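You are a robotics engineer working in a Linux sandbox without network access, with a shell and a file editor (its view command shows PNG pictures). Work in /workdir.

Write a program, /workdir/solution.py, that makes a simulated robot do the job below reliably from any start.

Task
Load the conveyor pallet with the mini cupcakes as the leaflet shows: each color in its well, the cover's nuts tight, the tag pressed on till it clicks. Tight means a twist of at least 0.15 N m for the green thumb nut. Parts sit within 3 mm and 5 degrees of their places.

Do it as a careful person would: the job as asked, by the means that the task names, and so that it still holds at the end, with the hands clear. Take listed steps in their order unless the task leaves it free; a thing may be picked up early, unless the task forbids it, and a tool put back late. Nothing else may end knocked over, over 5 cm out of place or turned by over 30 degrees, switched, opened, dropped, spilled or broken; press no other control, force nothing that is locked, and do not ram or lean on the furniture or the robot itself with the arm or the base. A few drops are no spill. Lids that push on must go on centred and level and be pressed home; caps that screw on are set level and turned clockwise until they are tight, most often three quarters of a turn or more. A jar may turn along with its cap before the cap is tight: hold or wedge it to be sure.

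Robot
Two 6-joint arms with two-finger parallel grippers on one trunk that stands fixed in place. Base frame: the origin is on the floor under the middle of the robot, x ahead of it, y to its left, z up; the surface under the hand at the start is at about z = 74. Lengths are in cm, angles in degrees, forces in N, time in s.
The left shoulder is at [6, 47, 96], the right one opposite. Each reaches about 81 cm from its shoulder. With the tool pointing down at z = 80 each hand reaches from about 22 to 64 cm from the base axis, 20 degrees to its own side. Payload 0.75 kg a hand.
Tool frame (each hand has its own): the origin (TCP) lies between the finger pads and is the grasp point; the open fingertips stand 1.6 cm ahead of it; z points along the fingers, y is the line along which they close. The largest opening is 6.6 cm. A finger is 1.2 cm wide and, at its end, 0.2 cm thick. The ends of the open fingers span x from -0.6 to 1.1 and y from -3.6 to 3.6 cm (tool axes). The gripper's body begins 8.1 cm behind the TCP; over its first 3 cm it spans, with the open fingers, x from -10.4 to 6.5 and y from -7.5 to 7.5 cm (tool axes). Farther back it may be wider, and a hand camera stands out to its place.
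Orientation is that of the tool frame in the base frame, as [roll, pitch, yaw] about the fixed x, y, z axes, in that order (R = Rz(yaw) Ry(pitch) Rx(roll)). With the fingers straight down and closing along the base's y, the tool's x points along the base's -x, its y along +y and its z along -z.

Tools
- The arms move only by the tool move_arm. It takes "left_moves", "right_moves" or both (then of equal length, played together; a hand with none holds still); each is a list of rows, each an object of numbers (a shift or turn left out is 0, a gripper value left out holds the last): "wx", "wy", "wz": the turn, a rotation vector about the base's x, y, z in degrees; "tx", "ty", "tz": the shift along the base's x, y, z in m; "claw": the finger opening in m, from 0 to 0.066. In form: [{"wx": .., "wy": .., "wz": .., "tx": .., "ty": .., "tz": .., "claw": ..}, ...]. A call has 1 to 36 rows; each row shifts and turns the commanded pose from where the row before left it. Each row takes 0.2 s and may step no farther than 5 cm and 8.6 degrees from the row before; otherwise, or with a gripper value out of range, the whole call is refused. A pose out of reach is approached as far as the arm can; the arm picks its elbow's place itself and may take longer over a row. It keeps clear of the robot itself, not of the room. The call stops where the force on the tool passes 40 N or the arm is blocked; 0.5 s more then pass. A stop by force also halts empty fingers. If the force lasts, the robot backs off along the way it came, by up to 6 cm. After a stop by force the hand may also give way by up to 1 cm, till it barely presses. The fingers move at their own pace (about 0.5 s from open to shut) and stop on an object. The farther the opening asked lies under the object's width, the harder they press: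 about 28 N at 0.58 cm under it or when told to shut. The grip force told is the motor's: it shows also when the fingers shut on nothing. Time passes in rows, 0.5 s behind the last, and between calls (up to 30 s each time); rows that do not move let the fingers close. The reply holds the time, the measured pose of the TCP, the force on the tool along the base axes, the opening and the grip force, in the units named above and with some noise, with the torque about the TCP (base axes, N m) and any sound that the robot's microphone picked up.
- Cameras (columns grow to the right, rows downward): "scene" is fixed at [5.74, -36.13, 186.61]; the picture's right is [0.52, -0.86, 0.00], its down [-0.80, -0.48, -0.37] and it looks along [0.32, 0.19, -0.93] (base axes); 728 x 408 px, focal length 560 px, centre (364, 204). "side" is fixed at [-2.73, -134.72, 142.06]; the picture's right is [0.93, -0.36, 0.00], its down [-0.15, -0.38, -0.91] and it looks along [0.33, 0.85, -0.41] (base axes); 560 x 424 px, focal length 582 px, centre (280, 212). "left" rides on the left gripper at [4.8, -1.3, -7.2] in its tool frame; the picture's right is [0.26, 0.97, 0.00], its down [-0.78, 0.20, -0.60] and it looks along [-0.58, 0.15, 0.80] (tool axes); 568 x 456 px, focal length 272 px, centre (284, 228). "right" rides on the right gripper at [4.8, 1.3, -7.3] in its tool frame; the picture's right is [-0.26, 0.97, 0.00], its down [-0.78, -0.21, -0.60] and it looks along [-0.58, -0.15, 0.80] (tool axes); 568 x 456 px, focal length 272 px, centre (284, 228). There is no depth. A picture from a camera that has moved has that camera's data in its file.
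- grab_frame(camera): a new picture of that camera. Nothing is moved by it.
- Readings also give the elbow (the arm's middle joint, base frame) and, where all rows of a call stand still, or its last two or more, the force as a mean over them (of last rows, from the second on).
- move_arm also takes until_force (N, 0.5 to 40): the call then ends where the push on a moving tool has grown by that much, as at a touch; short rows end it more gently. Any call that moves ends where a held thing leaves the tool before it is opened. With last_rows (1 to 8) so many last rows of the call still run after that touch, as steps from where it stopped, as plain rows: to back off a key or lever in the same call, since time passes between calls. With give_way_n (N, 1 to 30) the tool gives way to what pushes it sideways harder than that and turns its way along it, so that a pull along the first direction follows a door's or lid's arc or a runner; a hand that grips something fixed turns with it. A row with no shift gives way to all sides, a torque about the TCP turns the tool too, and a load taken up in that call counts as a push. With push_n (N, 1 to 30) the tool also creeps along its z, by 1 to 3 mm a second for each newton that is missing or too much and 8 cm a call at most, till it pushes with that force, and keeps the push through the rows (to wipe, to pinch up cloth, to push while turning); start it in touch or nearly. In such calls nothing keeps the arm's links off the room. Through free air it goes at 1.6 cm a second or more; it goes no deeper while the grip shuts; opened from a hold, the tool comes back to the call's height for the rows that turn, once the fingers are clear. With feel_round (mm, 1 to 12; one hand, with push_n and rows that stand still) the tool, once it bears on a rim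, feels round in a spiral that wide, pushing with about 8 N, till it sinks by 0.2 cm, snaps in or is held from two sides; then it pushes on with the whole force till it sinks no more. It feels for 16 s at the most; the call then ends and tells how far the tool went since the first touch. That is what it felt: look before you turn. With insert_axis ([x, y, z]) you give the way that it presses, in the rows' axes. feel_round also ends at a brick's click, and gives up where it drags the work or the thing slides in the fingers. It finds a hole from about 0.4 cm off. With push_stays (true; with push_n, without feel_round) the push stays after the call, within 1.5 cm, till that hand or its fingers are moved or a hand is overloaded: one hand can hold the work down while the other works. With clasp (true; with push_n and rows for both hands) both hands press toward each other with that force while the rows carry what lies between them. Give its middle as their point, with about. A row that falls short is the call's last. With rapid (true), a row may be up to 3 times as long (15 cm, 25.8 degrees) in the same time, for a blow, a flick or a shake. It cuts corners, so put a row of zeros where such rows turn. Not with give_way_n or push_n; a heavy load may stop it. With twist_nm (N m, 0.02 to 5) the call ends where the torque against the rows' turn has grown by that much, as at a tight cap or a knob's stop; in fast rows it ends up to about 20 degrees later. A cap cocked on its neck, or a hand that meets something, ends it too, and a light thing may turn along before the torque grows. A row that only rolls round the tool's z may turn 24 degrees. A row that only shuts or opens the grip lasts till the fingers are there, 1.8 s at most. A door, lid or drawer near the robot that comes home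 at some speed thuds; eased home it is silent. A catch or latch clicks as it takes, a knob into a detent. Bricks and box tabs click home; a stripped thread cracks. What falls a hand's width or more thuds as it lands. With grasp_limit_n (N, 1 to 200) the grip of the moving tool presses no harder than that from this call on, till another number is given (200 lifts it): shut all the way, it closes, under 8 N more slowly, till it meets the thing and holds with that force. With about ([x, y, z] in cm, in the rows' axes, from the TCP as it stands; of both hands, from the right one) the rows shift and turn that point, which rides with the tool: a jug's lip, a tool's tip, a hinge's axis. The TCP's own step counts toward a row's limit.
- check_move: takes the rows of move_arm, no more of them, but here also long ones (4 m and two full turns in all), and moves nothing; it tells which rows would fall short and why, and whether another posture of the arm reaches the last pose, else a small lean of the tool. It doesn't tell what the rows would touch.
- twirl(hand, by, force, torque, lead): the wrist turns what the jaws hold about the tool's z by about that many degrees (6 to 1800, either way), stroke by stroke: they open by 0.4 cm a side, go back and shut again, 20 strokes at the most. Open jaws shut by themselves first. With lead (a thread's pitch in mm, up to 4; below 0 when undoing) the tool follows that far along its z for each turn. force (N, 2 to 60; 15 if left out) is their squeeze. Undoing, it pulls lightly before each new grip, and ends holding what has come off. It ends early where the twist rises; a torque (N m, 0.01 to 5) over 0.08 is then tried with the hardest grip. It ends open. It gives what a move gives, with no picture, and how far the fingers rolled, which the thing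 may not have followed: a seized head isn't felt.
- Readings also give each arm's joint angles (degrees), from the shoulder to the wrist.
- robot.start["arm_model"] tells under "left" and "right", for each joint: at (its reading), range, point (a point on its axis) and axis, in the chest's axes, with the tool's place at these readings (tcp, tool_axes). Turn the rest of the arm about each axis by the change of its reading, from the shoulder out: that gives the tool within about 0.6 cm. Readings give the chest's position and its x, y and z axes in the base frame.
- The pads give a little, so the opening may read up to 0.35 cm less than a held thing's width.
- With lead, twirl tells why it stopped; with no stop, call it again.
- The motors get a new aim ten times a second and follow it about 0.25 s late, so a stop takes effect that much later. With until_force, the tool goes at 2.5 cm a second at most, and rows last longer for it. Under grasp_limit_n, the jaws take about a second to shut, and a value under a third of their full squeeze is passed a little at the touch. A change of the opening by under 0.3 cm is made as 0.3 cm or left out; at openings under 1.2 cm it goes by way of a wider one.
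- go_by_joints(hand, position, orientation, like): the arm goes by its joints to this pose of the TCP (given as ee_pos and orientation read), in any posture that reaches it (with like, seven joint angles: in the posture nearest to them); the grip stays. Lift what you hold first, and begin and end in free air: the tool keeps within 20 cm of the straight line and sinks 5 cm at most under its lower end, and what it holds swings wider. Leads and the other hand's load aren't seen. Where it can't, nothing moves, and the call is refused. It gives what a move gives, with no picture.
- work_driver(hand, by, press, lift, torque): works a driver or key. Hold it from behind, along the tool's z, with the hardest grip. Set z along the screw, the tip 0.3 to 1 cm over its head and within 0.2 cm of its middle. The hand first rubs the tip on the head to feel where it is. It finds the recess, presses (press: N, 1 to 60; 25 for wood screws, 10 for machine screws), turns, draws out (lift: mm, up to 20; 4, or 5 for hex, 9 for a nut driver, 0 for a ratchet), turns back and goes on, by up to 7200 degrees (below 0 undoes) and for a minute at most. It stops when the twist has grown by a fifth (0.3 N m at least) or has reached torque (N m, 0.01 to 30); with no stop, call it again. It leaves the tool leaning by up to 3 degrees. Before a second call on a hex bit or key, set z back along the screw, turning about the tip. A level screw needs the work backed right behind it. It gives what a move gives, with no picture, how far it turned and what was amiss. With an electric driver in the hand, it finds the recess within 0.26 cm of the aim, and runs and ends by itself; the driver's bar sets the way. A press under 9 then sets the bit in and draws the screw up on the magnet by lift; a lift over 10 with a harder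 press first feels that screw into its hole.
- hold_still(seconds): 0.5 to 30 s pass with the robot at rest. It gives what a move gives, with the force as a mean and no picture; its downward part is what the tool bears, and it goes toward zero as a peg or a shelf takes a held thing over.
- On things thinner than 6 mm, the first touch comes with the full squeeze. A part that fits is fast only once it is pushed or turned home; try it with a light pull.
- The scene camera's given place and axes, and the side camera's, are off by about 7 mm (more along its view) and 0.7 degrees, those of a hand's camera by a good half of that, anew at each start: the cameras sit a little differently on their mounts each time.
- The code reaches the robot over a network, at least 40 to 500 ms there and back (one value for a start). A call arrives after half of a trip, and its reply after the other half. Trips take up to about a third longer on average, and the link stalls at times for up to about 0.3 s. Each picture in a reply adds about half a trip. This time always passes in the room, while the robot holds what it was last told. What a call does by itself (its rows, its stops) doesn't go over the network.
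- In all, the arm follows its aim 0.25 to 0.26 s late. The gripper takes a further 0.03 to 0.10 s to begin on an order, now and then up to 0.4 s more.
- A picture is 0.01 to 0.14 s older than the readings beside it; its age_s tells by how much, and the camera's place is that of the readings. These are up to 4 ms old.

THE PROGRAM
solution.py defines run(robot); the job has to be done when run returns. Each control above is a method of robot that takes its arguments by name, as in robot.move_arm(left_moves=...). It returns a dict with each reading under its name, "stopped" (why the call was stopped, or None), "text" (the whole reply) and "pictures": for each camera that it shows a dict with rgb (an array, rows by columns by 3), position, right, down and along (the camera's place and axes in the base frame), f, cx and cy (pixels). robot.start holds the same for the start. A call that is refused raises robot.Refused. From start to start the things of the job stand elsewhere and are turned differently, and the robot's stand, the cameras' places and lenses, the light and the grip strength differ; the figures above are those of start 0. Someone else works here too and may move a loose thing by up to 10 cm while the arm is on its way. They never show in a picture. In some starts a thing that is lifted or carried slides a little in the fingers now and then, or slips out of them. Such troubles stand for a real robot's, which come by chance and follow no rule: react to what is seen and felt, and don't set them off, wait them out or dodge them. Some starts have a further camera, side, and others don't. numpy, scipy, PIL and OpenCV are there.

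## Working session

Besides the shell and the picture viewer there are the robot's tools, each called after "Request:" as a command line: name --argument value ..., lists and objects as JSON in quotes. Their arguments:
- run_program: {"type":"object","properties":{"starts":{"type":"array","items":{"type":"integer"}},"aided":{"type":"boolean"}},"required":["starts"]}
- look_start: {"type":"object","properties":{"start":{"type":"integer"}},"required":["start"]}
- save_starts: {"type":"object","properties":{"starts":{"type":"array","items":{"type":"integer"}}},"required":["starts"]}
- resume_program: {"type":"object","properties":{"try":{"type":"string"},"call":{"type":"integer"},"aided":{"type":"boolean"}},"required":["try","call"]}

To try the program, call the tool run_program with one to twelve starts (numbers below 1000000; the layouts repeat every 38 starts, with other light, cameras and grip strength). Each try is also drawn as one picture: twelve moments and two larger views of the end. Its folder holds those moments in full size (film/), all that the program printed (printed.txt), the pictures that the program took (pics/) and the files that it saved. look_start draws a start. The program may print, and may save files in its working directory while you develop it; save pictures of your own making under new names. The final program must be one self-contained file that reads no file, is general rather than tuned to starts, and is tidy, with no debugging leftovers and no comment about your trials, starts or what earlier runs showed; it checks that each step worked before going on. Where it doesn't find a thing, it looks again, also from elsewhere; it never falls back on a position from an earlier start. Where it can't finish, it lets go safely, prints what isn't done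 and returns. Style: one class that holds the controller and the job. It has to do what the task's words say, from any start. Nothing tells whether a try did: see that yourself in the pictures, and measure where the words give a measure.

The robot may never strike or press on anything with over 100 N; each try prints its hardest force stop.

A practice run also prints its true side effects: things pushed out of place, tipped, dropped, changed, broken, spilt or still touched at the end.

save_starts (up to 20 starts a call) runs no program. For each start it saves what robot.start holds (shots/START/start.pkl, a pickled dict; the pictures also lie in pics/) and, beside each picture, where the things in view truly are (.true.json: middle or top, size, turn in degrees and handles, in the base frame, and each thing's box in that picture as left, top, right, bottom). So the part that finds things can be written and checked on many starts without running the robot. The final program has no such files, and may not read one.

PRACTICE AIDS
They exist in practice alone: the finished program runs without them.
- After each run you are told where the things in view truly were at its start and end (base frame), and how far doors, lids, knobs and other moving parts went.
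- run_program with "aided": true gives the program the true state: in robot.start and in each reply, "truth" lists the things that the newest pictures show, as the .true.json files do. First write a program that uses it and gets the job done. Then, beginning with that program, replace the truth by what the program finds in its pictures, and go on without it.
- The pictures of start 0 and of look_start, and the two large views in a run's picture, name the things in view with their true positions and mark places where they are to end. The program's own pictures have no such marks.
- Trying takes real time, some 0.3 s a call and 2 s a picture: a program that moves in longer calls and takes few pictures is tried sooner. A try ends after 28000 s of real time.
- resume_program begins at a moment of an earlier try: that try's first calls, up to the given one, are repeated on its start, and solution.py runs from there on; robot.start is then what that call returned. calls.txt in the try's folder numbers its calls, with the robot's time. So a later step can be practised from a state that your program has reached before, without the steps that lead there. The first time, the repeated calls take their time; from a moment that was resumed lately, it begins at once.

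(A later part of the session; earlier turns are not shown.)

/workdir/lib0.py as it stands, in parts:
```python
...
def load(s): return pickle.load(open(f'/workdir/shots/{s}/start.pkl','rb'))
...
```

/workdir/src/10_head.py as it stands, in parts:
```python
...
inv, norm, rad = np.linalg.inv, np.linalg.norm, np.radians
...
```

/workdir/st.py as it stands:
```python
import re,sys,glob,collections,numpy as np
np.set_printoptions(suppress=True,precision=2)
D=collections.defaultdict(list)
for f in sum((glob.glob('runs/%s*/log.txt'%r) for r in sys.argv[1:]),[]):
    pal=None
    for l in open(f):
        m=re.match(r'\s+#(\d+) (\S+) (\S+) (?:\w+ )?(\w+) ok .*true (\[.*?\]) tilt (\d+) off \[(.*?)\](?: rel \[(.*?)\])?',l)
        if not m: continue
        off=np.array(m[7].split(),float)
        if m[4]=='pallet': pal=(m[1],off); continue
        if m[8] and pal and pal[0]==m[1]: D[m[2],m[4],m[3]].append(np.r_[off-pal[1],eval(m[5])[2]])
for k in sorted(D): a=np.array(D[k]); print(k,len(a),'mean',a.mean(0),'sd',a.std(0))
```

Request:
run_program --starts '[0,8,9,24,1,6]' --aided true

```text
start 0: the program ran to its end; ended at 1548 s after 675 calls; force stops 0; side effects: none; picture: runs/028_start0/film.png
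truly, at the start (base frame, cm): conveyor pallet middle [46.6, -13.2, 75.9], turned -92.0 degrees; nest plate middle [54.9, -48.5, 75.8], turned -1.0 degrees; pink mini cupcake middle [26.2, -24.6, 76.7], turned 78.0 degrees; white mini cupcake middle [30.4, 8.5, 76.7], turned -110.0 degrees; brown mini cupcake middle [31.6, -7.5, 76.7], turned 3.0 degrees; white mini cupcake middle [26.0, -15.6, 76.7], turned -24.0 degrees; brown mini cupcake middle [24.4, -7.2, 76.7], turned 57.0 degrees; pink mini cupcake middle [39.6, -34.6, 76.7], turned 11.0 degrees; clear cover middle [51.0, 21.6, 77.9], turned -180.0 degrees; green thumb nut middle [50.6, 10.1, 74.8], turned -112.0 degrees; green thumb nut middle [60.9, 7.7, 74.8], turned 64.0 degrees; orange tag middle [48.7, -33.9, 74.9], turned 44.0 degrees; cupcake pallet leaflet middle [71.0, -16.9, 87.3], turned -89.0 degrees
truly, at the end (base frame, cm): conveyor pallet middle [45.9, -4.6, 75.9], turned -80.0 degrees; nest plate middle [45.8, -4.6, 77.8], turned 100.0 degrees; pink mini cupcake middle [26.2, -24.6, 76.7], turned 78.0 degrees; white mini cupcake middle [30.4, 8.5, 76.7], turned -110.0 degrees; brown mini cupcake middle [31.6, -7.5, 76.7], turned 3.0 degrees; white mini cupcake middle [26.0, -15.6, 76.7], turned -24.0 degrees; brown mini cupcake middle [24.4, -7.2, 76.7], turned 57.0 degrees; pink mini cupcake middle [39.6, -34.6, 76.7], turned 11.0 degrees; clear cover middle [45.8, -4.6, 80.5], turned 100.0 degrees; green thumb nut middle [48.2, -18.1, 77.8], turned 27.0 degrees; green thumb nut middle [60.9, 7.7, 74.8], turned 64.0 degrees; orange tag middle [48.7, -33.9, 74.9], turned 44.0 degrees
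At 798 s: the nut doesn't get tight
At 1166 s: the nut doesn't get tight
At 1539 s: the nut doesn't get tight
['green nut', 'green nut', 'orange tag']

start 8: the program ran to its end; ended at 2113 s after 879 calls; force stops 0; side effects: none; picture: runs/028_start8/film.png
truly, at the start (base frame, cm): conveyor pallet middle [51.0, -3.6, 75.9], turned -94.0 degrees; nest plate middle [49.4, -40.2, 75.8], turned 11.0 degrees; pink mini cupcake middle [53.5, -25.5, 76.7], turned -37.0 degrees; white mini cupcake middle [29.4, 15.7, 76.7], turned -109.0 degrees; brown mini cupcake middle [37.5, -3.7, 76.7], turned -18.0 degrees; white mini cupcake middle [31.9, -13.6, 76.7], turned -121.0 degrees; brown mini cupcake middle [37.1, 3.9, 76.7], turned -60.0 degrees; pink mini cupcake middle [36.9, -24.4, 76.7], turned 99.0 degrees; clear cover middle [45.2, 40.3, 77.9], turned 153.0 degrees; green thumb nut middle [44.7, 22.6, 74.8], turned 92.0 degrees; green thumb nut middle [30.8, 3.9, 74.8], turned 77.0 degrees; orange tag middle [62.0, -24.3, 74.9], turned 96.0 degrees
truly, at the end (base frame, cm): conveyor pallet middle [46.5, -3.2, 75.9], turned -87.0 degrees; nest plate middle [46.4, -3.2, 77.8], turned 93.0 degrees; pink mini cupcake middle [53.5, -25.5, 76.7], turned -37.0 degrees; white mini cupcake middle [29.4, 15.7, 76.7], turned -109.0 degrees; brown mini cupcake middle [30.6, -5.2, 76.7], turned -18.0 degrees; white mini cupcake middle [31.9, -13.6, 76.7], turned -121.0 degrees; brown mini cupcake middle [30.7, -32.1, 76.7], turned -91.0 degrees; pink mini cupcake middle [36.9, -24.4, 76.7], turned 99.0 degrees; clear cover middle [46.4, -3.2, 80.5], turned 93.0 degrees; green thumb nut middle [45.8, 10.5, 77.8], turned -11.0 degrees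; green thumb nut middle [47.2, -16.9, 77.8], turned 90.0 degrees; orange tag middle [41.6, -17.3, 76.1], turned 143.0 degrees
At 850 s: the nut doesn't get tight
At 1479 s: the nut doesn't get tight
At 1864 s: the nut doesn't get tight
[]

start 9: the program ran to its end; ended at 1286 s after 464 calls; force stops 0; side effects: none; picture: runs/028_start9/film.png
truly, at the start (base frame, cm): conveyor pallet middle [49.7, -7.8, 75.9], turned -94.0 degrees; nest plate middle [48.0, -44.2, 75.8], turned 13.0 degrees; pink mini cupcake middle [27.1, -27.2, 76.7], turned 177.0 degrees; white mini cupcake middle [30.8, 12.9, 76.7], turned -68.0 degrees; brown mini cupcake middle [33.2, -4.8, 76.7], turned -1.0 degrees; white mini cupcake middle [35.5, -11.6, 76.7], turned 24.0 degrees; brown mini cupcake middle [28.5, 2.6, 76.7], turned -38.0 degrees; pink mini cupcake middle [26.8, -20.1, 76.7], turned -85.0 degrees; clear cover middle [39.0, 33.7, 77.9], turned 157.0 degrees; green thumb nut middle [28.2, -13.9, 74.8], turned -113.0 degrees; green thumb nut middle [47.2, 14.5, 74.8], turned -149.0 degrees; orange tag middle [41.5, -30.1, 74.9], turned 151.0 degrees; cupcake pallet leaflet middle [73.3, -8.1, 87.3], turned -97.0 degrees
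truly, at the end (base frame, cm): conveyor pallet middle [41.0, -5.0, 75.9], turned -92.0 degrees; nest plate middle [41.1, -5.0, 77.8], turned 88.0 degrees; pink mini cupcake middle [27.1, -27.2, 76.7], turned 177.0 degrees; white mini cupcake middle [30.8, 12.9, 76.7], turned -68.0 degrees; brown mini cupcake middle [28.8, -38.4, 76.7], turned -46.0 degrees; white mini cupcake middle [34.9, -27.7, 76.7], turned 9.0 degrees; brown mini cupcake middle [28.5, 2.6, 76.7], turned -38.0 degrees; pink mini cupcake middle [26.8, -20.1, 76.7], turned -85.0 degrees; clear cover middle [41.1, -5.1, 80.5], turned 88.0 degrees; green thumb nut middle [40.7, -18.7, 77.8], turned -108.0 degrees; green thumb nut middle [41.4, 8.6, 77.8], turned 125.0 degrees; orange tag middle [35.1, -18.7, 76.1], turned -163.0 degrees
[]

start 24: the program ran to its end; ended at 1100 s after 446 calls; force stops 0; side effects: none; picture: runs/028_start24/film.png
truly, at the start (base frame, cm): conveyor pallet middle [46.5, -3.5, 75.9], turned -90.0 degrees; nest plate middle [39.4, -43.1, 75.8], turned -29.0 degrees; pink mini cupcake middle [40.9, -25.0, 76.7], turned -20.0 degrees; white mini cupcake middle [30.8, 17.2, 76.7], turned 100.0 degrees; brown mini cupcake middle [31.8, 0.1, 76.7], turned 179.0 degrees; white mini cupcake middle [32.7, -14.1, 76.7], turned 111.0 degrees; brown mini cupcake middle [24.3, -4.6, 76.7], turned -42.0 degrees; pink mini cupcake middle [31.2, -23.5, 76.7], turned 92.0 degrees; clear cover middle [38.5, 38.2, 77.9], turned -54.0 degrees; green thumb nut middle [53.2, 15.8, 74.8], turned -107.0 degrees; green thumb nut middle [41.0, 16.4, 74.8], turned 65.0 degrees; orange tag middle [47.6, -24.7, 74.9], turned 85.0 degrees; cupcake pallet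 leaflet middle [69.6, -9.6, 87.3], turned -90.0 degrees
truly, at the end (base frame, cm): conveyor pallet middle [45.4, -4.4, 75.9], turned -88.0 degrees; nest plate middle [45.5, -4.3, 77.8], turned 92.0 degrees; pink mini cupcake middle [40.9, -25.0, 76.7], turned -20.0 degrees; white mini cupcake middle [30.8, 17.2, 76.7], turned 100.0 degrees; brown mini cupcake middle [31.8, 0.1, 76.7], turned 179.0 degrees; white mini cupcake middle [32.7, -14.1, 76.7], turned 111.0 degrees; brown mini cupcake middle [24.3, -4.6, 76.7], turned -42.0 degrees; pink mini cupcake middle [31.2, -23.5, 76.7], turned 92.0 degrees; clear cover middle [45.5, -4.3, 80.5], turned -88.0 degrees; green thumb nut middle [45.9, -18.1, 77.8], turned -128.0 degrees; green thumb nut middle [44.9, 9.3, 77.8], turned -23.0 degrees; orange tag middle [40.3, -18.4, 76.1], turned 147.0 degrees
At 667 s: the green nut isn't where it should be
[]

start 1: the program ran to its end; ended at 1026 s after 487 calls; force stops 0; side effects: none; picture: runs/028_start1/film.png
truly, at the start (base frame, cm): conveyor pallet middle [41.5, -13.5, 75.9], turned -90.0 degrees; nest plate middle [37.1, -53.9, 75.8], turned 139.0 degrees; pink mini cupcake middle [43.8, -34.4, 76.7], turned 3.0 degrees; white mini cupcake middle [23.6, 5.9, 76.7], turned -92.0 degrees; brown mini cupcake middle [23.7, -12.4, 76.7], turned 24.0 degrees; white mini cupcake middle [20.5, -23.0, 76.7], turned -28.0 degrees; brown mini cupcake middle [26.2, -2.0, 76.7], turned -56.0 degrees; pink mini cupcake middle [26.9, -33.3, 76.7], turned 148.0 degrees; clear cover middle [34.2, 20.7, 77.9], turned 170.0 degrees; green thumb nut middle [31.8, 7.1, 74.8], turned -109.0 degrees; green thumb nut middle [19.6, -2.8,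 74.8], turned -149.0 degrees; orange tag middle [53.2, -17.8, 74.9], turned -21.0 degrees; cupcake pallet leaflet middle [68.9, -6.8, 87.3], turned -90.0 degrees
truly, at the end (base frame, cm): conveyor pallet middle [38.1, -7.1, 75.9], turned -87.0 degrees; nest plate middle [38.1, -7.1, 77.8], turned -87.0 degrees; pink mini cupcake middle [43.8, -34.4, 76.7], turned 3.0 degrees; white mini cupcake middle [22.5, 20.6, 76.7], turned -89.0 degrees; brown mini cupcake middle [34.5, -40.7, 76.7], turned -126.0 degrees; white mini cupcake middle [21.3, -15.2, 76.7], turned -11.0 degrees; brown mini cupcake middle [35.8, -30.2, 76.7], turned -25.0 degrees; pink mini cupcake middle [26.9, -33.3, 76.7], turned 148.0 degrees; clear cover middle [38.2, -7.0, 80.6], turned 93.0 degrees; green thumb nut middle [37.4, 6.6, 77.8], turned -167.0 degrees; green thumb nut middle [19.6, -2.8, 74.8], turned -149.0 degrees; orange tag middle [53.2, -17.8, 74.9], turned -21.0 degrees
At 776 s: no hand can bring the green nut to its place
At 903 s: no hand can bring the green nut to its place
At 1018 s: no hand can bring the green nut to its place
['green nut', 'orange tag']

start 6: the program ran to its end; ended at 1047 s after 437 calls; force stops 0; side effects: none; picture: runs/028_start6/film.png
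truly, at the start (base frame, cm): conveyor pallet middle [54.4, -2.8, 75.9], turned -99.0 degrees; nest plate middle [45.6, -40.1, 75.8], turned -93.0 degrees; pink mini cupcake middle [29.9, -15.5, 76.7], turned 147.0 degrees; white mini cupcake middle [33.1, 18.7, 76.7], turned -108.0 degrees; brown mini cupcake middle [39.6, 1.5, 76.7], turned 7.0 degrees; white mini cupcake middle [39.4, -11.0, 76.7], turned 39.0 degrees; brown mini cupcake middle [30.9, 9.9, 76.7], turned 84.0 degrees; pink mini cupcake middle [32.4, -31.7, 76.7], turned 99.0 degrees; clear cover middle [54.9, 38.2, 77.9], turned -27.0 degrees; green thumb nut middle [57.7, 20.3, 74.8], turned 25.0 degrees; green thumb nut middle [50.5, 19.4, 74.8], turned -61.0 degrees; orange tag middle [60.4, -25.6, 74.9], turned -179.0 degrees
truly, at the end (base frame, cm): conveyor pallet middle [44.3, -3.9, 75.9], turned -95.0 degrees; nest plate middle [44.3, -4.0, 77.8], turned -95.0 degrees; pink mini cupcake middle [29.9, -15.5, 76.7], turned 147.0 degrees; white mini cupcake middle [33.1, 18.7, 76.7], turned -108.0 degrees; brown mini cupcake middle [29.5, 0.5, 76.7], turned 6.0 degrees; white mini cupcake middle [29.2, -41.3, 76.7], turned 11.0 degrees; brown mini cupcake middle [30.9, 9.9, 76.7], turned 84.0 degrees; pink mini cupcake middle [32.4, -31.7, 76.7], turned 99.0 degrees; clear cover middle [44.3, -3.9, 80.5], turned -95.0 degrees; green thumb nut middle [43.0, -17.6, 77.8], turned 24.0 degrees; green thumb nut middle [45.5, 9.7, 77.8], turned -180.0 degrees; orange tag middle [37.4, -17.1, 76.1], turned -111.0 degrees
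[]
```

```bash
cd /workdir; cat > rolls.sh <<'E'
for d in "$@"; do echo -n "$d"; grep -E "^ROLL|== screw_on" $d/log.txt | awk '/screw_on/{printf "\n  "} /ROLL/{printf "%s%s%d/%d ", (NR==1||$2!=h)?substr($2,1,1) ":":"",($5=="25)")?"H":"",$6*100,$8*10+.5; h=$2}'; echo; done
E
bash rolls.sh runs/028_*; python3 st.py 028 | cut -c1-150
```

```text
runs/028_start0
  r:10/26 15/26 15/26 19/26 11/26 20/26 16/27 19/27 15/27 12/27 16/27 5/26 32/27 H9/26 H13/26 H14/26 H21/26 H13/26 H13/26 H5/26 H13/26 H15/26 H25/26 H19/26 H16/26 H21/26 H22/26 H10/26 H18/26 H12/26 
  H20/26 H25/26 H21/26 H23/26 H26/26 H27/26 H17/26 H20/26 H18/26 H22/26 H18/27 H22/26 H21/26 H17/26 H17/26 H25/27 H24/27 H19/27 H27/27 H15/27 H23/27 H19/27 H17/27 H18/27 H26/27 H20/27 H23/27 H20/27 H20/27 H26/27 
  H28/27 H22/27 H18/27 H22/27 H18/27 H27/27 H25/27 H25/27 H24/27 H30/27 H28/27 H26/27 H21/27 H24/27 H20/27 H13/27 H28/27 H25/27 H31/27 H24/27 H19/27 H27/27 H23/27 H19/27 H26/27 H23/27 H19/27 H24/27 H27/27 H25/27 
runs/028_start1
  l:12/26 6/26 15/26 14/27 5/26 15/26 9/27 16/26 14/26 14/27 11/26 14/26 34/26 H34/27 H35/27 
  
  
  
runs/028_start24
  l:11/26 14/26 15/26 14/26 14/26 12/26 10/26 12/26 11/26 16/26 8/26 17/26 9/26 18/27 14/27 27/27 H37/27 
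  
  r:9/27 8/27 16/27 14/27 8/26 12/27 11/27 12/26 19/26 6/26 7/26 30/26 H27/27 H34/27 
runs/028_start6
  l:13/26 17/26 16/26 17/26 14/26 13/26 19/26 19/26 15/26 13/26 15/26 8/27 28/27 H45/27 
  r:10/26 13/27 3/27 9/27 16/27 9/27 13/26 14/26 11/26 16/26 14/26 24/27 H37/26 
runs/028_start8
  l:16/26 14/26 11/26 11/26 16/26 14/26 16/26 13/27 7/26 12/26 17/26 10/26 13/27 27/27 H10/26 H13/26 H13/26 H10/26 H15/26 H10/26 H7/26 H16/26 H15/26 H11/26 H16/26 H13/26 H10/26 H22/26 H16/26 H16/26 
  H12/26 H21/26 H14/26 H19/26 H8/26 H72/25 
  r:13/26 12/26 14/26 20/26 14/26 9/26 8/26 16/26 10/27 12/27 17/27 16/26 31/26 H17/26 H24/27 H11/27 H19/27 H20/27 H25/27 H19/27 H28/27 H17/27 H22/27 H24/27 H22/27 H27/27 H27/27 H26/27 H30/27 H27/27 
  H17/27 H24/27 H24/27 H21/27 H17/27 H23/27 H28/27 H26/27 H26/27 H28/27 H24/27 H28/27 H23/27 H16/27 H23/27 H25/27 H20/27 H20/27 H28/27 H20/27 H27/27 H23/27 H31/27 H26/27 H16/27 H27/27 H27/27 H24/27 H31/27 H28/27 
  H24/27 H31/27 H31/27 H25/27 H32/27 H24/27 H28/27 H32/27 H30/27 H32/27 H28/27 H35/27 
runs/028_start9
  l:14/26 13/26 9/26 12/26 11/26 14/26 11/27 16/26 9/27 15/26 11/26 21/26 13/26 18/26 17/26 18/27 17/26 19/27 22/27 H28/27 H25/27 H34/27 
  r:-3/26 5/27 8/26 7/27 8/27 8/26 8/26 8/27 8/27 13/26 14/26 14/26 17/27 H40/26 
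('check_seat', 'cover', 'right') 6 mean [-0.07 -0.05  0.04 80.5 ] sd [0.05 0.04 0.03 0.  ]
('check_seat', 'nest', 'left') 6 mean [-0.02 -0.05  0.03 77.8 ] sd [0.07 0.02 0.02 0.  ]
('check_seat', 'nest', 'right') 6 mean [-0.03 -0.04  0.03 77.8 ] sd [0.04 0.03 0.01 0.  ]
('check_seat', 'nut', 'left') 5 mean [-0.02 -0.06 -0.   77.8 ] sd [0.08 0.02 0.04 0.  ]
('check_seat', 'nut', 'right') 4 mean [ 0.02  0.05  0.04 77.8 ] sd [0.08 0.02 0.04 0.  ]
('check_seat', 'tag', 'right') 8 mean [ 0.04  0.04 -0.1  76.15] sd [0.08 0.06 0.06 0.05]
('ear_height', 'cover', 'right') 30 mean [ 0.01 -0.02  0.05 82.59] sd [0.08 0.08 0.09 2.25]
('ear_height', 'nest', 'left') 53 mean [-0.04 -0.03  0.04 79.04] sd [0.07 0.05 0.03 1.48]
('ear_height', 'nest', 'right') 29 mean [-0.04 -0.02  0.03 77.8 ] sd [0.05 0.02 0.01 0.  ]
('recheck', 'nut', 'left') 1 mean [ 0.14 -0.06 -0.01 77.8 ] sd [0. 0. 0. 0.]
('recheck', 'nut', 'right') 4 mean [-0.1   0.04  0.04 77.8 ] sd [0.09 0.03 0.03 0.  ]
('screw_on', 'nut', 'left') 104 mean [ 0.   -0.05  0.03 77.99] sd [0.08 0.04 0.05 0.21]
('screw_on', 'nut', 'right') 202 mean [-0.08  0.04  0.06 77.89] sd [0.12 0.04 0.04 0.17]
('watch', 'nut', 'left') 15 mean [-0.   -0.09 -0.05 79.98] sd [0.1  0.05 0.04 1.78]
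('watch', 'nut', 'right') 15 mean [ 0.03  0.09 -0.03 79.95] sd [0.12 0.03 0.04 1.74]
('watch', 'tag', 'right') 20 mean [-0.    0.04 -0.06 77.81] sd [0.07 0.07 0.07 1.5 ]
```

```bash
cd /workdir && grep -E "^ROLL|#.* screw_on .* nut" runs/028_start0/log.txt | sed -n 17,44p | sed -E 's/green nut//; s/ +/ /g' | cut -c1-170; ls runs/028_start0; sed -n 150,165p runs/028_start0/calls.txt | cut -c1-260
```

```text
 #72 screw_on right ok p0.97 l206 s1 true [44.3, -19.2, 78.0] tilt 0 off [-0.29 -0.07 0.08] rel [13.68 0.01 3.28] tl 0.3
ROLL right (48, 4, 15) 0.15 w 2.69 lag 0.79 F [-1.7, -2.9, -0.3]
 #73 screw_on right ok p1.00 l213 s1 true [44.4, -19.2, 77.9] tilt 0 off [-0.3 -0.04 0.11] rel [13.68 0.01 3.22] tl 0.3
ROLL right (48, 4, 15) 0.12 w 2.69 lag 0.54 F [1.9, -0.7, 0.9]
 #74 screw_on right ok p1.00 l201 s1 true [44.6, -19.2, 77.9] tilt 0 off [-0.33 -0.04 0.06] rel [13.68 0.01 3.16] tl 0.2
ROLL right (48, 4, 15) 0.16 w 2.69 lag 0.52 F [3.7, 2.2, 0.6]
 #75 screw_on right ok p1.00 l205 s1 true [44.7, -19.1, 77.8] tilt 0 off [-0.33 -0.1 0.11] rel [13.68 0.01 3.12] tl 0.2
ROLL right (48, 4, 15) 0.05 w 2.59 lag -0.09 F [2.4, -0.8, 0.0]
 #76 screw_on right ok p1.00 l191 s5 true [44.8, -19.1, 77.8] tilt 0 off [-0.32 -0.07 0.01] rel [13.44 1.08 3.01] tl 0.2
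ROLL right (48, 4, 15) 0.32 w 2.66 lag 0.85 F [3.2, 1.0, -0.3]
 #77 screw_on right ok p1.00 l201 s2 true [43.9, -19.3, 77.8] tilt 0 off [-0.32 -0.08 0.06] rel [13.68 0.01 3.07] tl 0.3
ROLL right (48, 1, 25) 0.09 w 2.59 lag 0.41 F [2.8, 0.5, 0.2]
 #78 screw_on right ok p1.00 l195 s2 true [44.0, -19.3, 77.8] tilt 0 off [-0.4 -0.11 0.06] rel [13.68 0.01 3.06] tl 0.3
ROLL right (48, 1, 25) 0.13 w 2.62 lag 0.26 F [1.1, -1.2, -0.3]
 #79 screw_on right ok p1.00 l206 s2 true [44.0, -19.3, 77.8] tilt 0 off [-0.36 -0.09 0.06] rel [13.68 0.01 3.06] tl 0.3
ROLL right (48, 1, 25) 0.14 w 2.62 lag 0.48 F [3.3, 0.3, 0.4]
 #80 screw_on right ok p1.00 l201 s2 true [44.0, -19.3, 77.8] tilt 0 off [-0.34 -0.07 0.06] rel [13.68 0.01 3.07] tl 0.3
ROLL right (48, 1, 25) 0.21 w 2.62 lag 0.46 F [-3.1, -3.5, -0.2]
 #81 screw_on right ok p1.00 l206 s2 true [44.0, -19.3, 77.8] tilt 0 off [-0.31 -0.07 0.07] rel [13.68 0.01 3.07] tl 0.3
ROLL right (48, 1, 25) 0.13 w 2.62 lag 0.54 F [0.7, -0.4, -0.2]
 #82 screw_on right ok p1.00 l206 s2 true [44.1, -19.3, 77.8] tilt 0 off [-0.3 -0.06 0.07] rel [13.68 0.01 3.07] tl 0.2
ROLL right (48, 1, 25) 0.13 w 2.62 lag 0.19 F [-0.6, -1.8, 0.1]
 #83 screw_on right ok p1.00 l202 s2 true [44.2, -19.3, 77.8] tilt 0 off [-0.37 -0.04 0.06] rel [13.68 0.02 3.07] tl 0.3
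ROLL right (48, 1, 25) 0.05 w 2.62 lag 0.05 F [0.0, -1.0, 0.1]
 #84 screw_on right ok p1.00 l201 s2 true [44.3, -19.2, 77.8] tilt 0 off [-0.38 -0.11 0.08] rel [13.68 0.02 3.09] tl 0.3
ROLL right (48, 1, 25) 0.13 w 2.62 lag 0.72 F [1.8, 0.0, 0.4]
 #85 screw_on right ok p1.00 l203 s2 true [44.4, -19.2, 77.8] tilt 0 off [-0.39 -0.1 0.06] rel [13.68 0.01 3.06] tl 0.3
ROLL right (48, 1, 25) 0.15 w 2.62 lag 0.40 F [-1.7, -1.7, -0.3]
calls.txt
film
film.png
log.pkl
log.txt
pics
printed.txt
solution.py
150 276.4 s grab_frame
151 277.0 s grab_frame
152 279.7 s move_arm
153 280.9 s move_arm
154 283.4 s move_arm
155 283.6 s grab_frame
156 289.0 s move_arm
157 290.2 s move_arm
158 295.1 s move_arm
159 295.3 s grab_frame
160 297.5 s move_arm
161 297.7 s grab_frame
162 299.9 s move_arm
163 300.1 s grab_frame
164 301.9 s move_arm
165 303.5 s move_arm
```

```bash
cd /workdir && cat > nutt.py <<'E'
import sys,pickle,re,numpy as np
for run in sys.argv[1:]:
    L=pickle.load(open('runs/%s/log.pkl'%run,'rb')); T={e['n']:e for e in L}
    print(run); last=None; out=[]; n=None
    for l in open('runs/%s/log.txt'%run):
        m=re.match(r'\s+#(\d+) screw_on',l)
        if m and int(m[1])!=n:
            n=int(m[1]); e=T[n]; h=e['tools'][e['cam']][:3,3]
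            nut=min((a for a in e['truth'] if 'nut' in a['name']),key=lambda a:np.linalg.norm(a['centre']-h)); pal=[a for a in e['truth'] if 'pallet' in a['name'] and 'leaf' not in a['name']][0]
            if last is None: keys=list(nut)
            k=[k for k in nut if 'turn' in k or 'yaw' in k][0]
            if last: out.append('%s>%d(p%+.0f)'%(roll,(last[0]-nut[k]+30)%360-30,pal[k]-last[1]))
            last=(nut[k],pal[k])
        if l.startswith('ROLL'): f=l.split(); roll=('H' if f[4]=='25)' else '')+'%d/%d'%(float(f[5])*100,float(f[7])*100)
        if '== screw_on' in l: last=None; out.append('\n ')
    print(' '.join(out)[:1500])
print(keys)
E
python3 nutt.py 028_start0 028_start8 028_start6 027_start2 027_start9; grep -h '!!!' runs/028_*/log.txt | cut -c1-150 | head
```

```text
028_start0

  10/259>182(p+0) 15/259>180(p+1) 15/259>180(p+0) 19/259>179(p+0) 11/259>180(p+0) 20/259>181(p+0) 16/266>185(p+0) 19/266>183(p+1) 15/269>180(p+0) 12/269>186(p+0) 16/269>180(p+0) 5/259>166(p+0) 32/266>26(p-1) H9/259>14(p+0) H13/262>1(p+0) H14/262>0(p+0) H21/262>0(p+0) H13/262>0(p+0) H13/262>0(p+0) H5/262>0(p+0) H13/262>0(p+1) H15/262>-1(p+0) H25/262>1(p+0) H19/262>0(p+0) H16/262>0(p+0) H21/262>0(p+0) H22/262>0(p+0) H10/262>0(p+0) H18/262>0(p+1) 
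  H20/262>0(p+0) H25/262>0(p+0) H21/262>0(p+0) H23/262>0(p+0) H26/262>0(p+0) H27/262>0(p+0) H17/262>0(p+0) H20/262>0(p+0) H18/262>0(p+1) H22/262>-1(p+0) H18/266>0(p+0) H22/262>0(p+0) H21/262>0(p+0) H17/262>0(p+0) H17/262>0(p+0) H25/266>0(p+0) H24/266>0(p+1) H19/266>0(p+0) H27/266>0(p+0) H15/266>0(p+0) H23/266>0(p+0) H19/266>0(p+0) H17/266>0(p+0) H18/266>0(p+1) H26/266>0(p+0) H20/266>0(p+0) H23/266>0(p+0) H20/266>0(p+0) H20/266>0(p+0) 
  H28/266>0(p+0) H22/266>0(p+0) H18/266>0(p+0) H22/266>0(p+1) H18/266>0(p+0) H27/266>0(p+0) H25/266>0(p+0) H25/266>0(p+0) H24/266>-1(p+0) H30/266>1(p+0) H28/266>0(p+0) H26/266>-1(p+0) H21/266>0(p+0) H24/266>0(p+1) H20/266>0(p+0) H13/266>0(p+0) H28/266>0(p+0) H25/266>0(p+0) H31/266>0(p+0) H24/266>0(p+0) H19/266>0(p+1) H27/266>0(p+0) H23/266>0(p+0) H19/266>0(p+0) H26/266>0(p+0) H23/266>0(p+0) H19/266>0(p+0) H24/266>0(p+0) H27/266>0(p+0)
028_start8

  16/258>145(p+0) 14/258>176(p+0) 11/259>149(p+0) 11/258>177(p+0) 16/259>144(p+0) 14/259>145(p+0) 16/259>177(p+0) 13/269>170(p+0) 7/264>162(p+0) 12/258>175(p+0) 17/259>179(p+1) 10/260>180(p+0) 13/270>159(p+0) 27/265>50(p+0) H10/260>11(p+0) H13/262>0(p+0) H13/262>0(p+0) H10/262>0(p+0) H15/262>0(p+0) H10/262>1(p+0) H7/262>0(p+0) H16/262>0(p+0) H15/262>0(p+0) H11/260>0(p+0) H16/262>0(p+0) H13/262>0(p+0) H10/263>0(p+0) H22/263>0(p+0) H16/263>0(p+0) 
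  H12/264>0(p+0) H21/264>0(p+0) H14/264>0(p+0) H19/264>0(p+0) H8/263>0(p+1) 
  13/263>180(p+1) 12/263>181(p+0) 14/259>174(p+0) 20/259>179(p+0) 14/259>180(p+0) 9/259>179(p+0) 8/259>182(p+0) 16/259>181(p+0) 10/265>186(p+0) 12/265>179(p+0) 17/266>181(p+0) 16/259>172(p+1) 31/263>31(p+0) H17/263>12(p+0) H24/265>1(p+0) H11/265>0(p+0) H19/266>0(p+0) H20/265>0(p+0) H25/266>1(p+0) H19/266>0(p+0) H28/266>0(p+0) H17/266>0(p+0) H22/266>0(p+0) H24/266>0(p+0) H22/266>0(p+0) H27/266>0(p+0) H27/266>0(p+0) H26/266>0(p+0) H30/266>0(p+0) 
  H17/266>0(p+0) H24/266>0(p+0) H24/266>0(p+0) H21/266>0(p+0) H17/266>0(p+0) H23/266>0(p+0) H28/266>0(p+0) H26/266>0(p+0) H26/266>0(p+0) H28/266>0(p+1) H24/266>0(p+0) H28/266>0(p+0) H23/266>0(p+0) H16/266>0(p+0) H23/266>0(p+0) H25/266>0(p+0) H20/266>0(p+0) H20/266>1(p+0) H28/266>0(p+0) H20/266>0(p+0) H27/266>0(p+0) H23/266>0(p+0) H31/266>0(p+1) H26/266>0(p+0) H16/266>0(p+0) H27/266>0(p+0) H27/266>0(p+0) H24/266>0(p+0) H31/266>0(p+0) 
  H24/266>0(p+0) H31/266>0(p+0) H31/266>0(p+0) H25/266>0(p+1) H32/268>0(p+0) H24/266>
028_start6

  13/260>173(p+0) 17/260>179(p+0) 16/257>179(p+0) 17/260>181(p+0) 14/260>180(p+0) 13/260>181(p+1) 19/260>181(p+0) 19/260>178(p+0) 15/260>179(p+0) 13/260>180(p+0) 15/260>183(p+0) 8/265>183(p+0) 28/268>48(p+0) 
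  10/260>182(p+1) 13/265>188(p+0) 3/270>190(p+0) 9/268>177(p+0) 16/268>186(p+0) 9/265>185(p+0) 13/260>187(p+0) 14/260>183(p+0) 11/260>181(p+0) 16/263>183(p+0) 14/263>181(p+1) 24/268>160(p+0)
027_start2

  15/269>182(p+0) 10/269>180(p+0) 11/269>181(p+0) 11/269>181(p+1) 16/267>183(p+0) 14/264>184(p+0) 14/262>180(p+0) 11/258>186(p+0) 12/258>178(p+0) 17/258>185(p+0) 16/265>186(p+0) 24/257>171(p+0) 
  
  13/269>186(p+0) 19/269>186(p+0) 12/264>188(p+0) 15/258>184(p+0) 8/258>184(p+0) 15/265>186(p+0) 16/267>183(p+0) 18/269>187(p+0) 14/267>188(p+0) 17/258>188(p+0) 18/258>182(p+0) 34/260>155(p+0)
027_start9

  15/268>181(p+0) 12/266>179(p+0) 19/268>181(p+0) 15/266>180(p+0) 14/270>186(p+0) 13/269>185(p+0) 16/266>184(p+0) 16/266>180(p+0) 15/260>185(p+0) 16/259>183(p+0) 18/259>184(p+0) 16/266>186(p+0) 5/250>59(p+0) 36/262>0(p+0) H22/252>6(p+0) H25/252>0(p+0) H28/252>0(p+0) H26/252>1(p+0) H17/258>0(p+0) H24/252>0(p+0) H13/259>1(p+0) H28/252>0(p+0) H15/259>0(p+0) H32/252>0(p+0) H28/252>1(p+0) H27/252>0(p+0) 
  14/258>189(p+0) 8/258>186(p+0) 18/266>186(p+0) 13/266>182(p+0) 13/269>189(p+0) 13/264>189(p+0) 11/259>185(p+0) 13/258>185(p+0) 14/265>185(p+0) 7/269>187(p+0) 14/269>188(p+0) 18/264>138(p+0) 25/269>1(p+0)
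['name', 'centre', 'size', 'yaw', 'tilt', 'foot_top_z']
!!! t1088 push_down<press_on<fill None snap ['heard: snap']
!!! t1035 push_down<press_on<fill None snap ['heard: snap']
!!! t2099 push_down<press_on<fill None snap ['heard: snap']
!!! t1273 push_down<press_on<fill None snap ['heard: snap']
```

```bash
cd /workdir && python3 -c "
import pickle
L=pickle.load(open('runs/028_start0/log.pkl','rb'))
print([(e['n'],round(e['clock'],1)) for e in L if 73<=e['n']<=77])"; grep -E "^t4[0-9][0-9] |^t5[0-9][0-9] " runs/028_start0/log.txt | head -0; awk '$2>470 && $2<540' runs/028_start0/calls.txt | tr '\n' ';' | sed 's/move_arm/m/g; s/grab_frame/G/g'
```

```text
[(73, 509.1), (74, 531.7), (75, 552.3), (76, 572.0), (77, 594.3)]
216 470.2 s G;217 476.6 s m;218 488.4 s m;219 489.5 s m;220 489.6 s G;221 496.1 s m;222 508.0 s m;223 509.1 s m;224 509.3 s G;225 516.0 s m;226 517.5 s m;227 519.0 s m;228 530.3 s m;229 531.7 s m;230 531.9 s G;231 538.6 s m;
```

```bash
cd /workdir && awk '$2>530 && $2<600' runs/028_start0/calls.txt | tr '\n' ';' | sed 's/move_arm/m/g; s/grab_frame/G/g'; cat > solution.py <<'E'
import numpy as np
from scipy.spatial.transform import Rotation as R
def run(robot):
    h='right'; z=R.from_euler('xyz',robot.start[h+'_orientation'],degrees=True).as_matrix()[:,2]
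    def row(d): return dict(zip(('wx','wy','wz'),(z*d).tolist()))
    def mv(rows,**o): return robot.move_arm(right_moves=rows,**o)
    def q6(r): return r[h+'_joint angles'][6]
    def nut():
        t=robot.grab_frame(camera=h)['truth']; n=min((a for a in t if 'nut' in a['name']),key=lambda a:a['centre'][1]); return n['yaw'],n['centre']
    r=robot.start; start=q6(r); print('start',start,r[h+'_grip_width'],nut())
    first=True
    for sq,tw,n in [(25,.1,12),(25,.1,12),(25,.1,12),(25,.1,12),(25,.1,12),(25,.15,12),(25,.2,12),(25,.25,12),(25,.3,12),(25,.4,12),(25,.5,12),(25,.25,4),(15,.25,12),(15,.15,12),(200,.6,12),(200,.25,24)]:
        mv([{'claw':.034}]); r=mv([{}])
        d=(start-q6(r))*sgn if not first else 0
        if first:
            r2=mv([row(-2)]*2+[{}]); sgn=np.sign(q6(r2)-q6(r))*-1; first=False; r=r2; d=(start-q6(r))*sgn
        mv([row(d/4)]*4+[{}])
        mv([{'claw':0}],grasp_limit_n=sq); r0=mv([{}])
        r=mv([row(48/n)]*n,twist_nm=tw)
        print(sq,tw,n,'F',r0[h+'_grasp_force'],'rolled %.0f'%((q6(r)-q6(r0))*sgn),'M',r0[h+'_moment'][2],r[h+'_moment'][2],'w',r[h+'_grip_width'],r['stopped'],nut(),r.get('heard'))
    print(r['text'][:600])
E
```

```text
228 530.3 s m;229 531.7 s m;230 531.9 s G;231 538.6 s m;232 540.1 s m;233 551.2 s m;234 552.3 s m;235 552.5 s G;236 559.2 s m;237 570.9 s m;238 572.0 s m;239 572.2 s G;240 578.7 s m;241 580.2 s m;242 581.7 s m;243 592.9 s m;244 594.3 s m;245 594.5 s G;
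```

Request:
resume_program --try "028_start0" --call 236 --aided true

```text
start 0: the program ran to its end; ended at 716 s after 114 calls; force stops 0; side effects: pallet nut0 is still touched; picture: runs/029_start0/film.png
truly, at the start (base frame, cm): conveyor pallet middle [46.6, -13.2, 75.9], turned -92.0 degrees; nest plate middle [54.9, -48.5, 75.8], turned -1.0 degrees; pink mini cupcake middle [26.2, -24.6, 76.7], turned 78.0 degrees; white mini cupcake middle [30.4, 8.5, 76.7], turned -110.0 degrees; brown mini cupcake middle [31.6, -7.5, 76.7], turned 3.0 degrees; white mini cupcake middle [26.0, -15.6, 76.7], turned -24.0 degrees; brown mini cupcake middle [24.4, -7.2, 76.7], turned 57.0 degrees; pink mini cupcake middle [39.6, -34.6, 76.7], turned 11.0 degrees; clear cover middle [51.0, 21.6, 77.9], turned -180.0 degrees; green thumb nut middle [50.6, 10.1, 74.8], turned -112.0 degrees; green thumb nut middle [60.9, 7.7, 74.8], turned 64.0 degrees; orange tag middle [48.7, -33.9, 74.9], turned 44.0 degrees; cupcake pallet leaflet middle [71.0, -16.9, 87.3], turned -89.0 degrees
truly, at the end (base frame, cm): conveyor pallet middle [44.1, -5.5, 75.9], turned -88.0 degrees; nest plate middle [44.0, -5.4, 77.8], turned 92.0 degrees; pink mini cupcake middle [26.2, -24.6, 76.7], turned 78.0 degrees; white mini cupcake middle [30.4, 8.5, 76.7], turned -110.0 degrees; brown mini cupcake middle [31.6, -7.5, 76.7], turned 3.0 degrees; white mini cupcake middle [26.0, -15.6, 76.7], turned -24.0 degrees; brown mini cupcake middle [24.4, -7.2, 76.7], turned 57.0 degrees; pink mini cupcake middle [39.6, -34.6, 76.7], turned 11.0 degrees; clear cover middle [44.0, -5.4, 80.5], turned 92.0 degrees; green thumb nut middle [44.6, -19.2, 77.8],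 turned 28.0 degrees; green thumb nut middle [60.9, 7.7, 74.8], turned 64.0 degrees; orange tag middle [48.7, -33.9, 74.9], turned 44.0 degrees; cupcake pallet leaflet middle [71.0, -16.9, 87.3], turned -89.0 degrees
6 None (87.0, [44.5, -19.2, 77.8]) None
25 0.1 12 F 22.8 rolled 42 M -0.06 -0.27 w 2.66 stopped in row 11 (right hand): the torque grew by the amount asked; the commanded pose is now the measured one (55.0, [44.5, -19.2, 77.8]) None
25 0.1 12 F 22.8 rolled 11 M -0.16 -0.14 w 2.62 stopped in row 4 (right hand): the torque grew by the amount asked; the commanded pose is now the measured one (44.0, [44.6, -19.2, 77.8]) None
25 0.15 12 F 23.2 rolled 3 M -0.16 -0.31 w 2.56 stopped in row 3 (right hand): the torque grew by the amount asked; the commanded pose is now the measured one (42.0, [44.6, -19.2, 77.8]) None
25 0.2 12 F 23.3 rolled 9 M -0.12 -0.2 w 2.56 stopped in row 3 (right hand): the torque grew by the amount asked; the commanded pose is now the measured one (38.0, [44.6, -19.2, 77.8]) None
25 0.25 12 F 24.0 rolled 14 M -0.14 -0.24 w 2.56 stopped in row 5 (right hand): the torque grew by the amount asked; the commanded pose is now the measured one (34.0, [44.6, -19.2, 77.8]) None
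25 0.3 12 F 23.2 rolled 16 M -0.02 -0.13 w 2.59 stopped in row 5 (right hand): the torque grew by the amount asked; the commanded pose is now the measured one (33.0, [44.6, -19.2, 77.8]) None
25 0.4 12 F 23.7 rolled 49 M -0.03 0.19 w 2.59 None (32.0, [44.6, -19.2, 77.8]) None
25 0.5 12 F 24.9 rolled 49 M -0.08 0.12 w 2.59 None (32.0, [44.6, -19.2, 77.8]) None
25 0.25 4 F 23.5 rolled 48 M -0.04 0.21 w 2.59 None (31.0, [44.6, -19.2, 77.8]) None
15 0.25 12 F 12.9 rolled 49 M -0.02 0.1 w 2.59 None (31.0, [44.6, -19.2, 77.8]) None
15 0.15 12 F 12.9 rolled 49 M -0.01 0.02 w 2.62 None (31.0, [44.6, -19.2, 77.8]) None
200 0.6 12 F 27.7 rolled 48 M -0.01 0.11 w 2.59 None (28.0, [44.6, -19.2, 77.8]) None
200 0.25 24 F 28.0 rolled 19 M -0.13 -0.09 w 2.56 stopped in row 11 (right hand): the torque grew by the amount asked; the commanded pose is now the measured one (28.0, [44.6, -19.2, 77.8]) None
clock: 715.8
left_ee_pos: [0.74, 19.92, 100.32]
left_orientation: [-177.4, -1.0, 82.4]
left_ft_force: [0.2, 0.0, 0.2]
left_moment: [-0.01, -0.03, -0.01]
left_grip_width: 4.83
left_grasp_force: 0.0
left_joint angles: [99.1, -13.9, 0.0, 116.0, 2.7, 78.9, 0.9]
left_elbow: [6.22, 48.4, 126.59]
right_ee_pos: [44.45, -18.01, 78.77]
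right_orientation: [-176.8, 2.5, -80.3]
right_ft_force: [1.2, 0.8, -0.1]
right_moment: [0.04, 0.17, -0.09]
right_grip_width: 2.56
right_grasp_force: 27.4
right_joint angles: [36.7, 36.6, 0.0, 89.9, 1.0, 49.5, -63.5]
right_elbow: [24.19, -33.49, 116.48]
right joints allow
```

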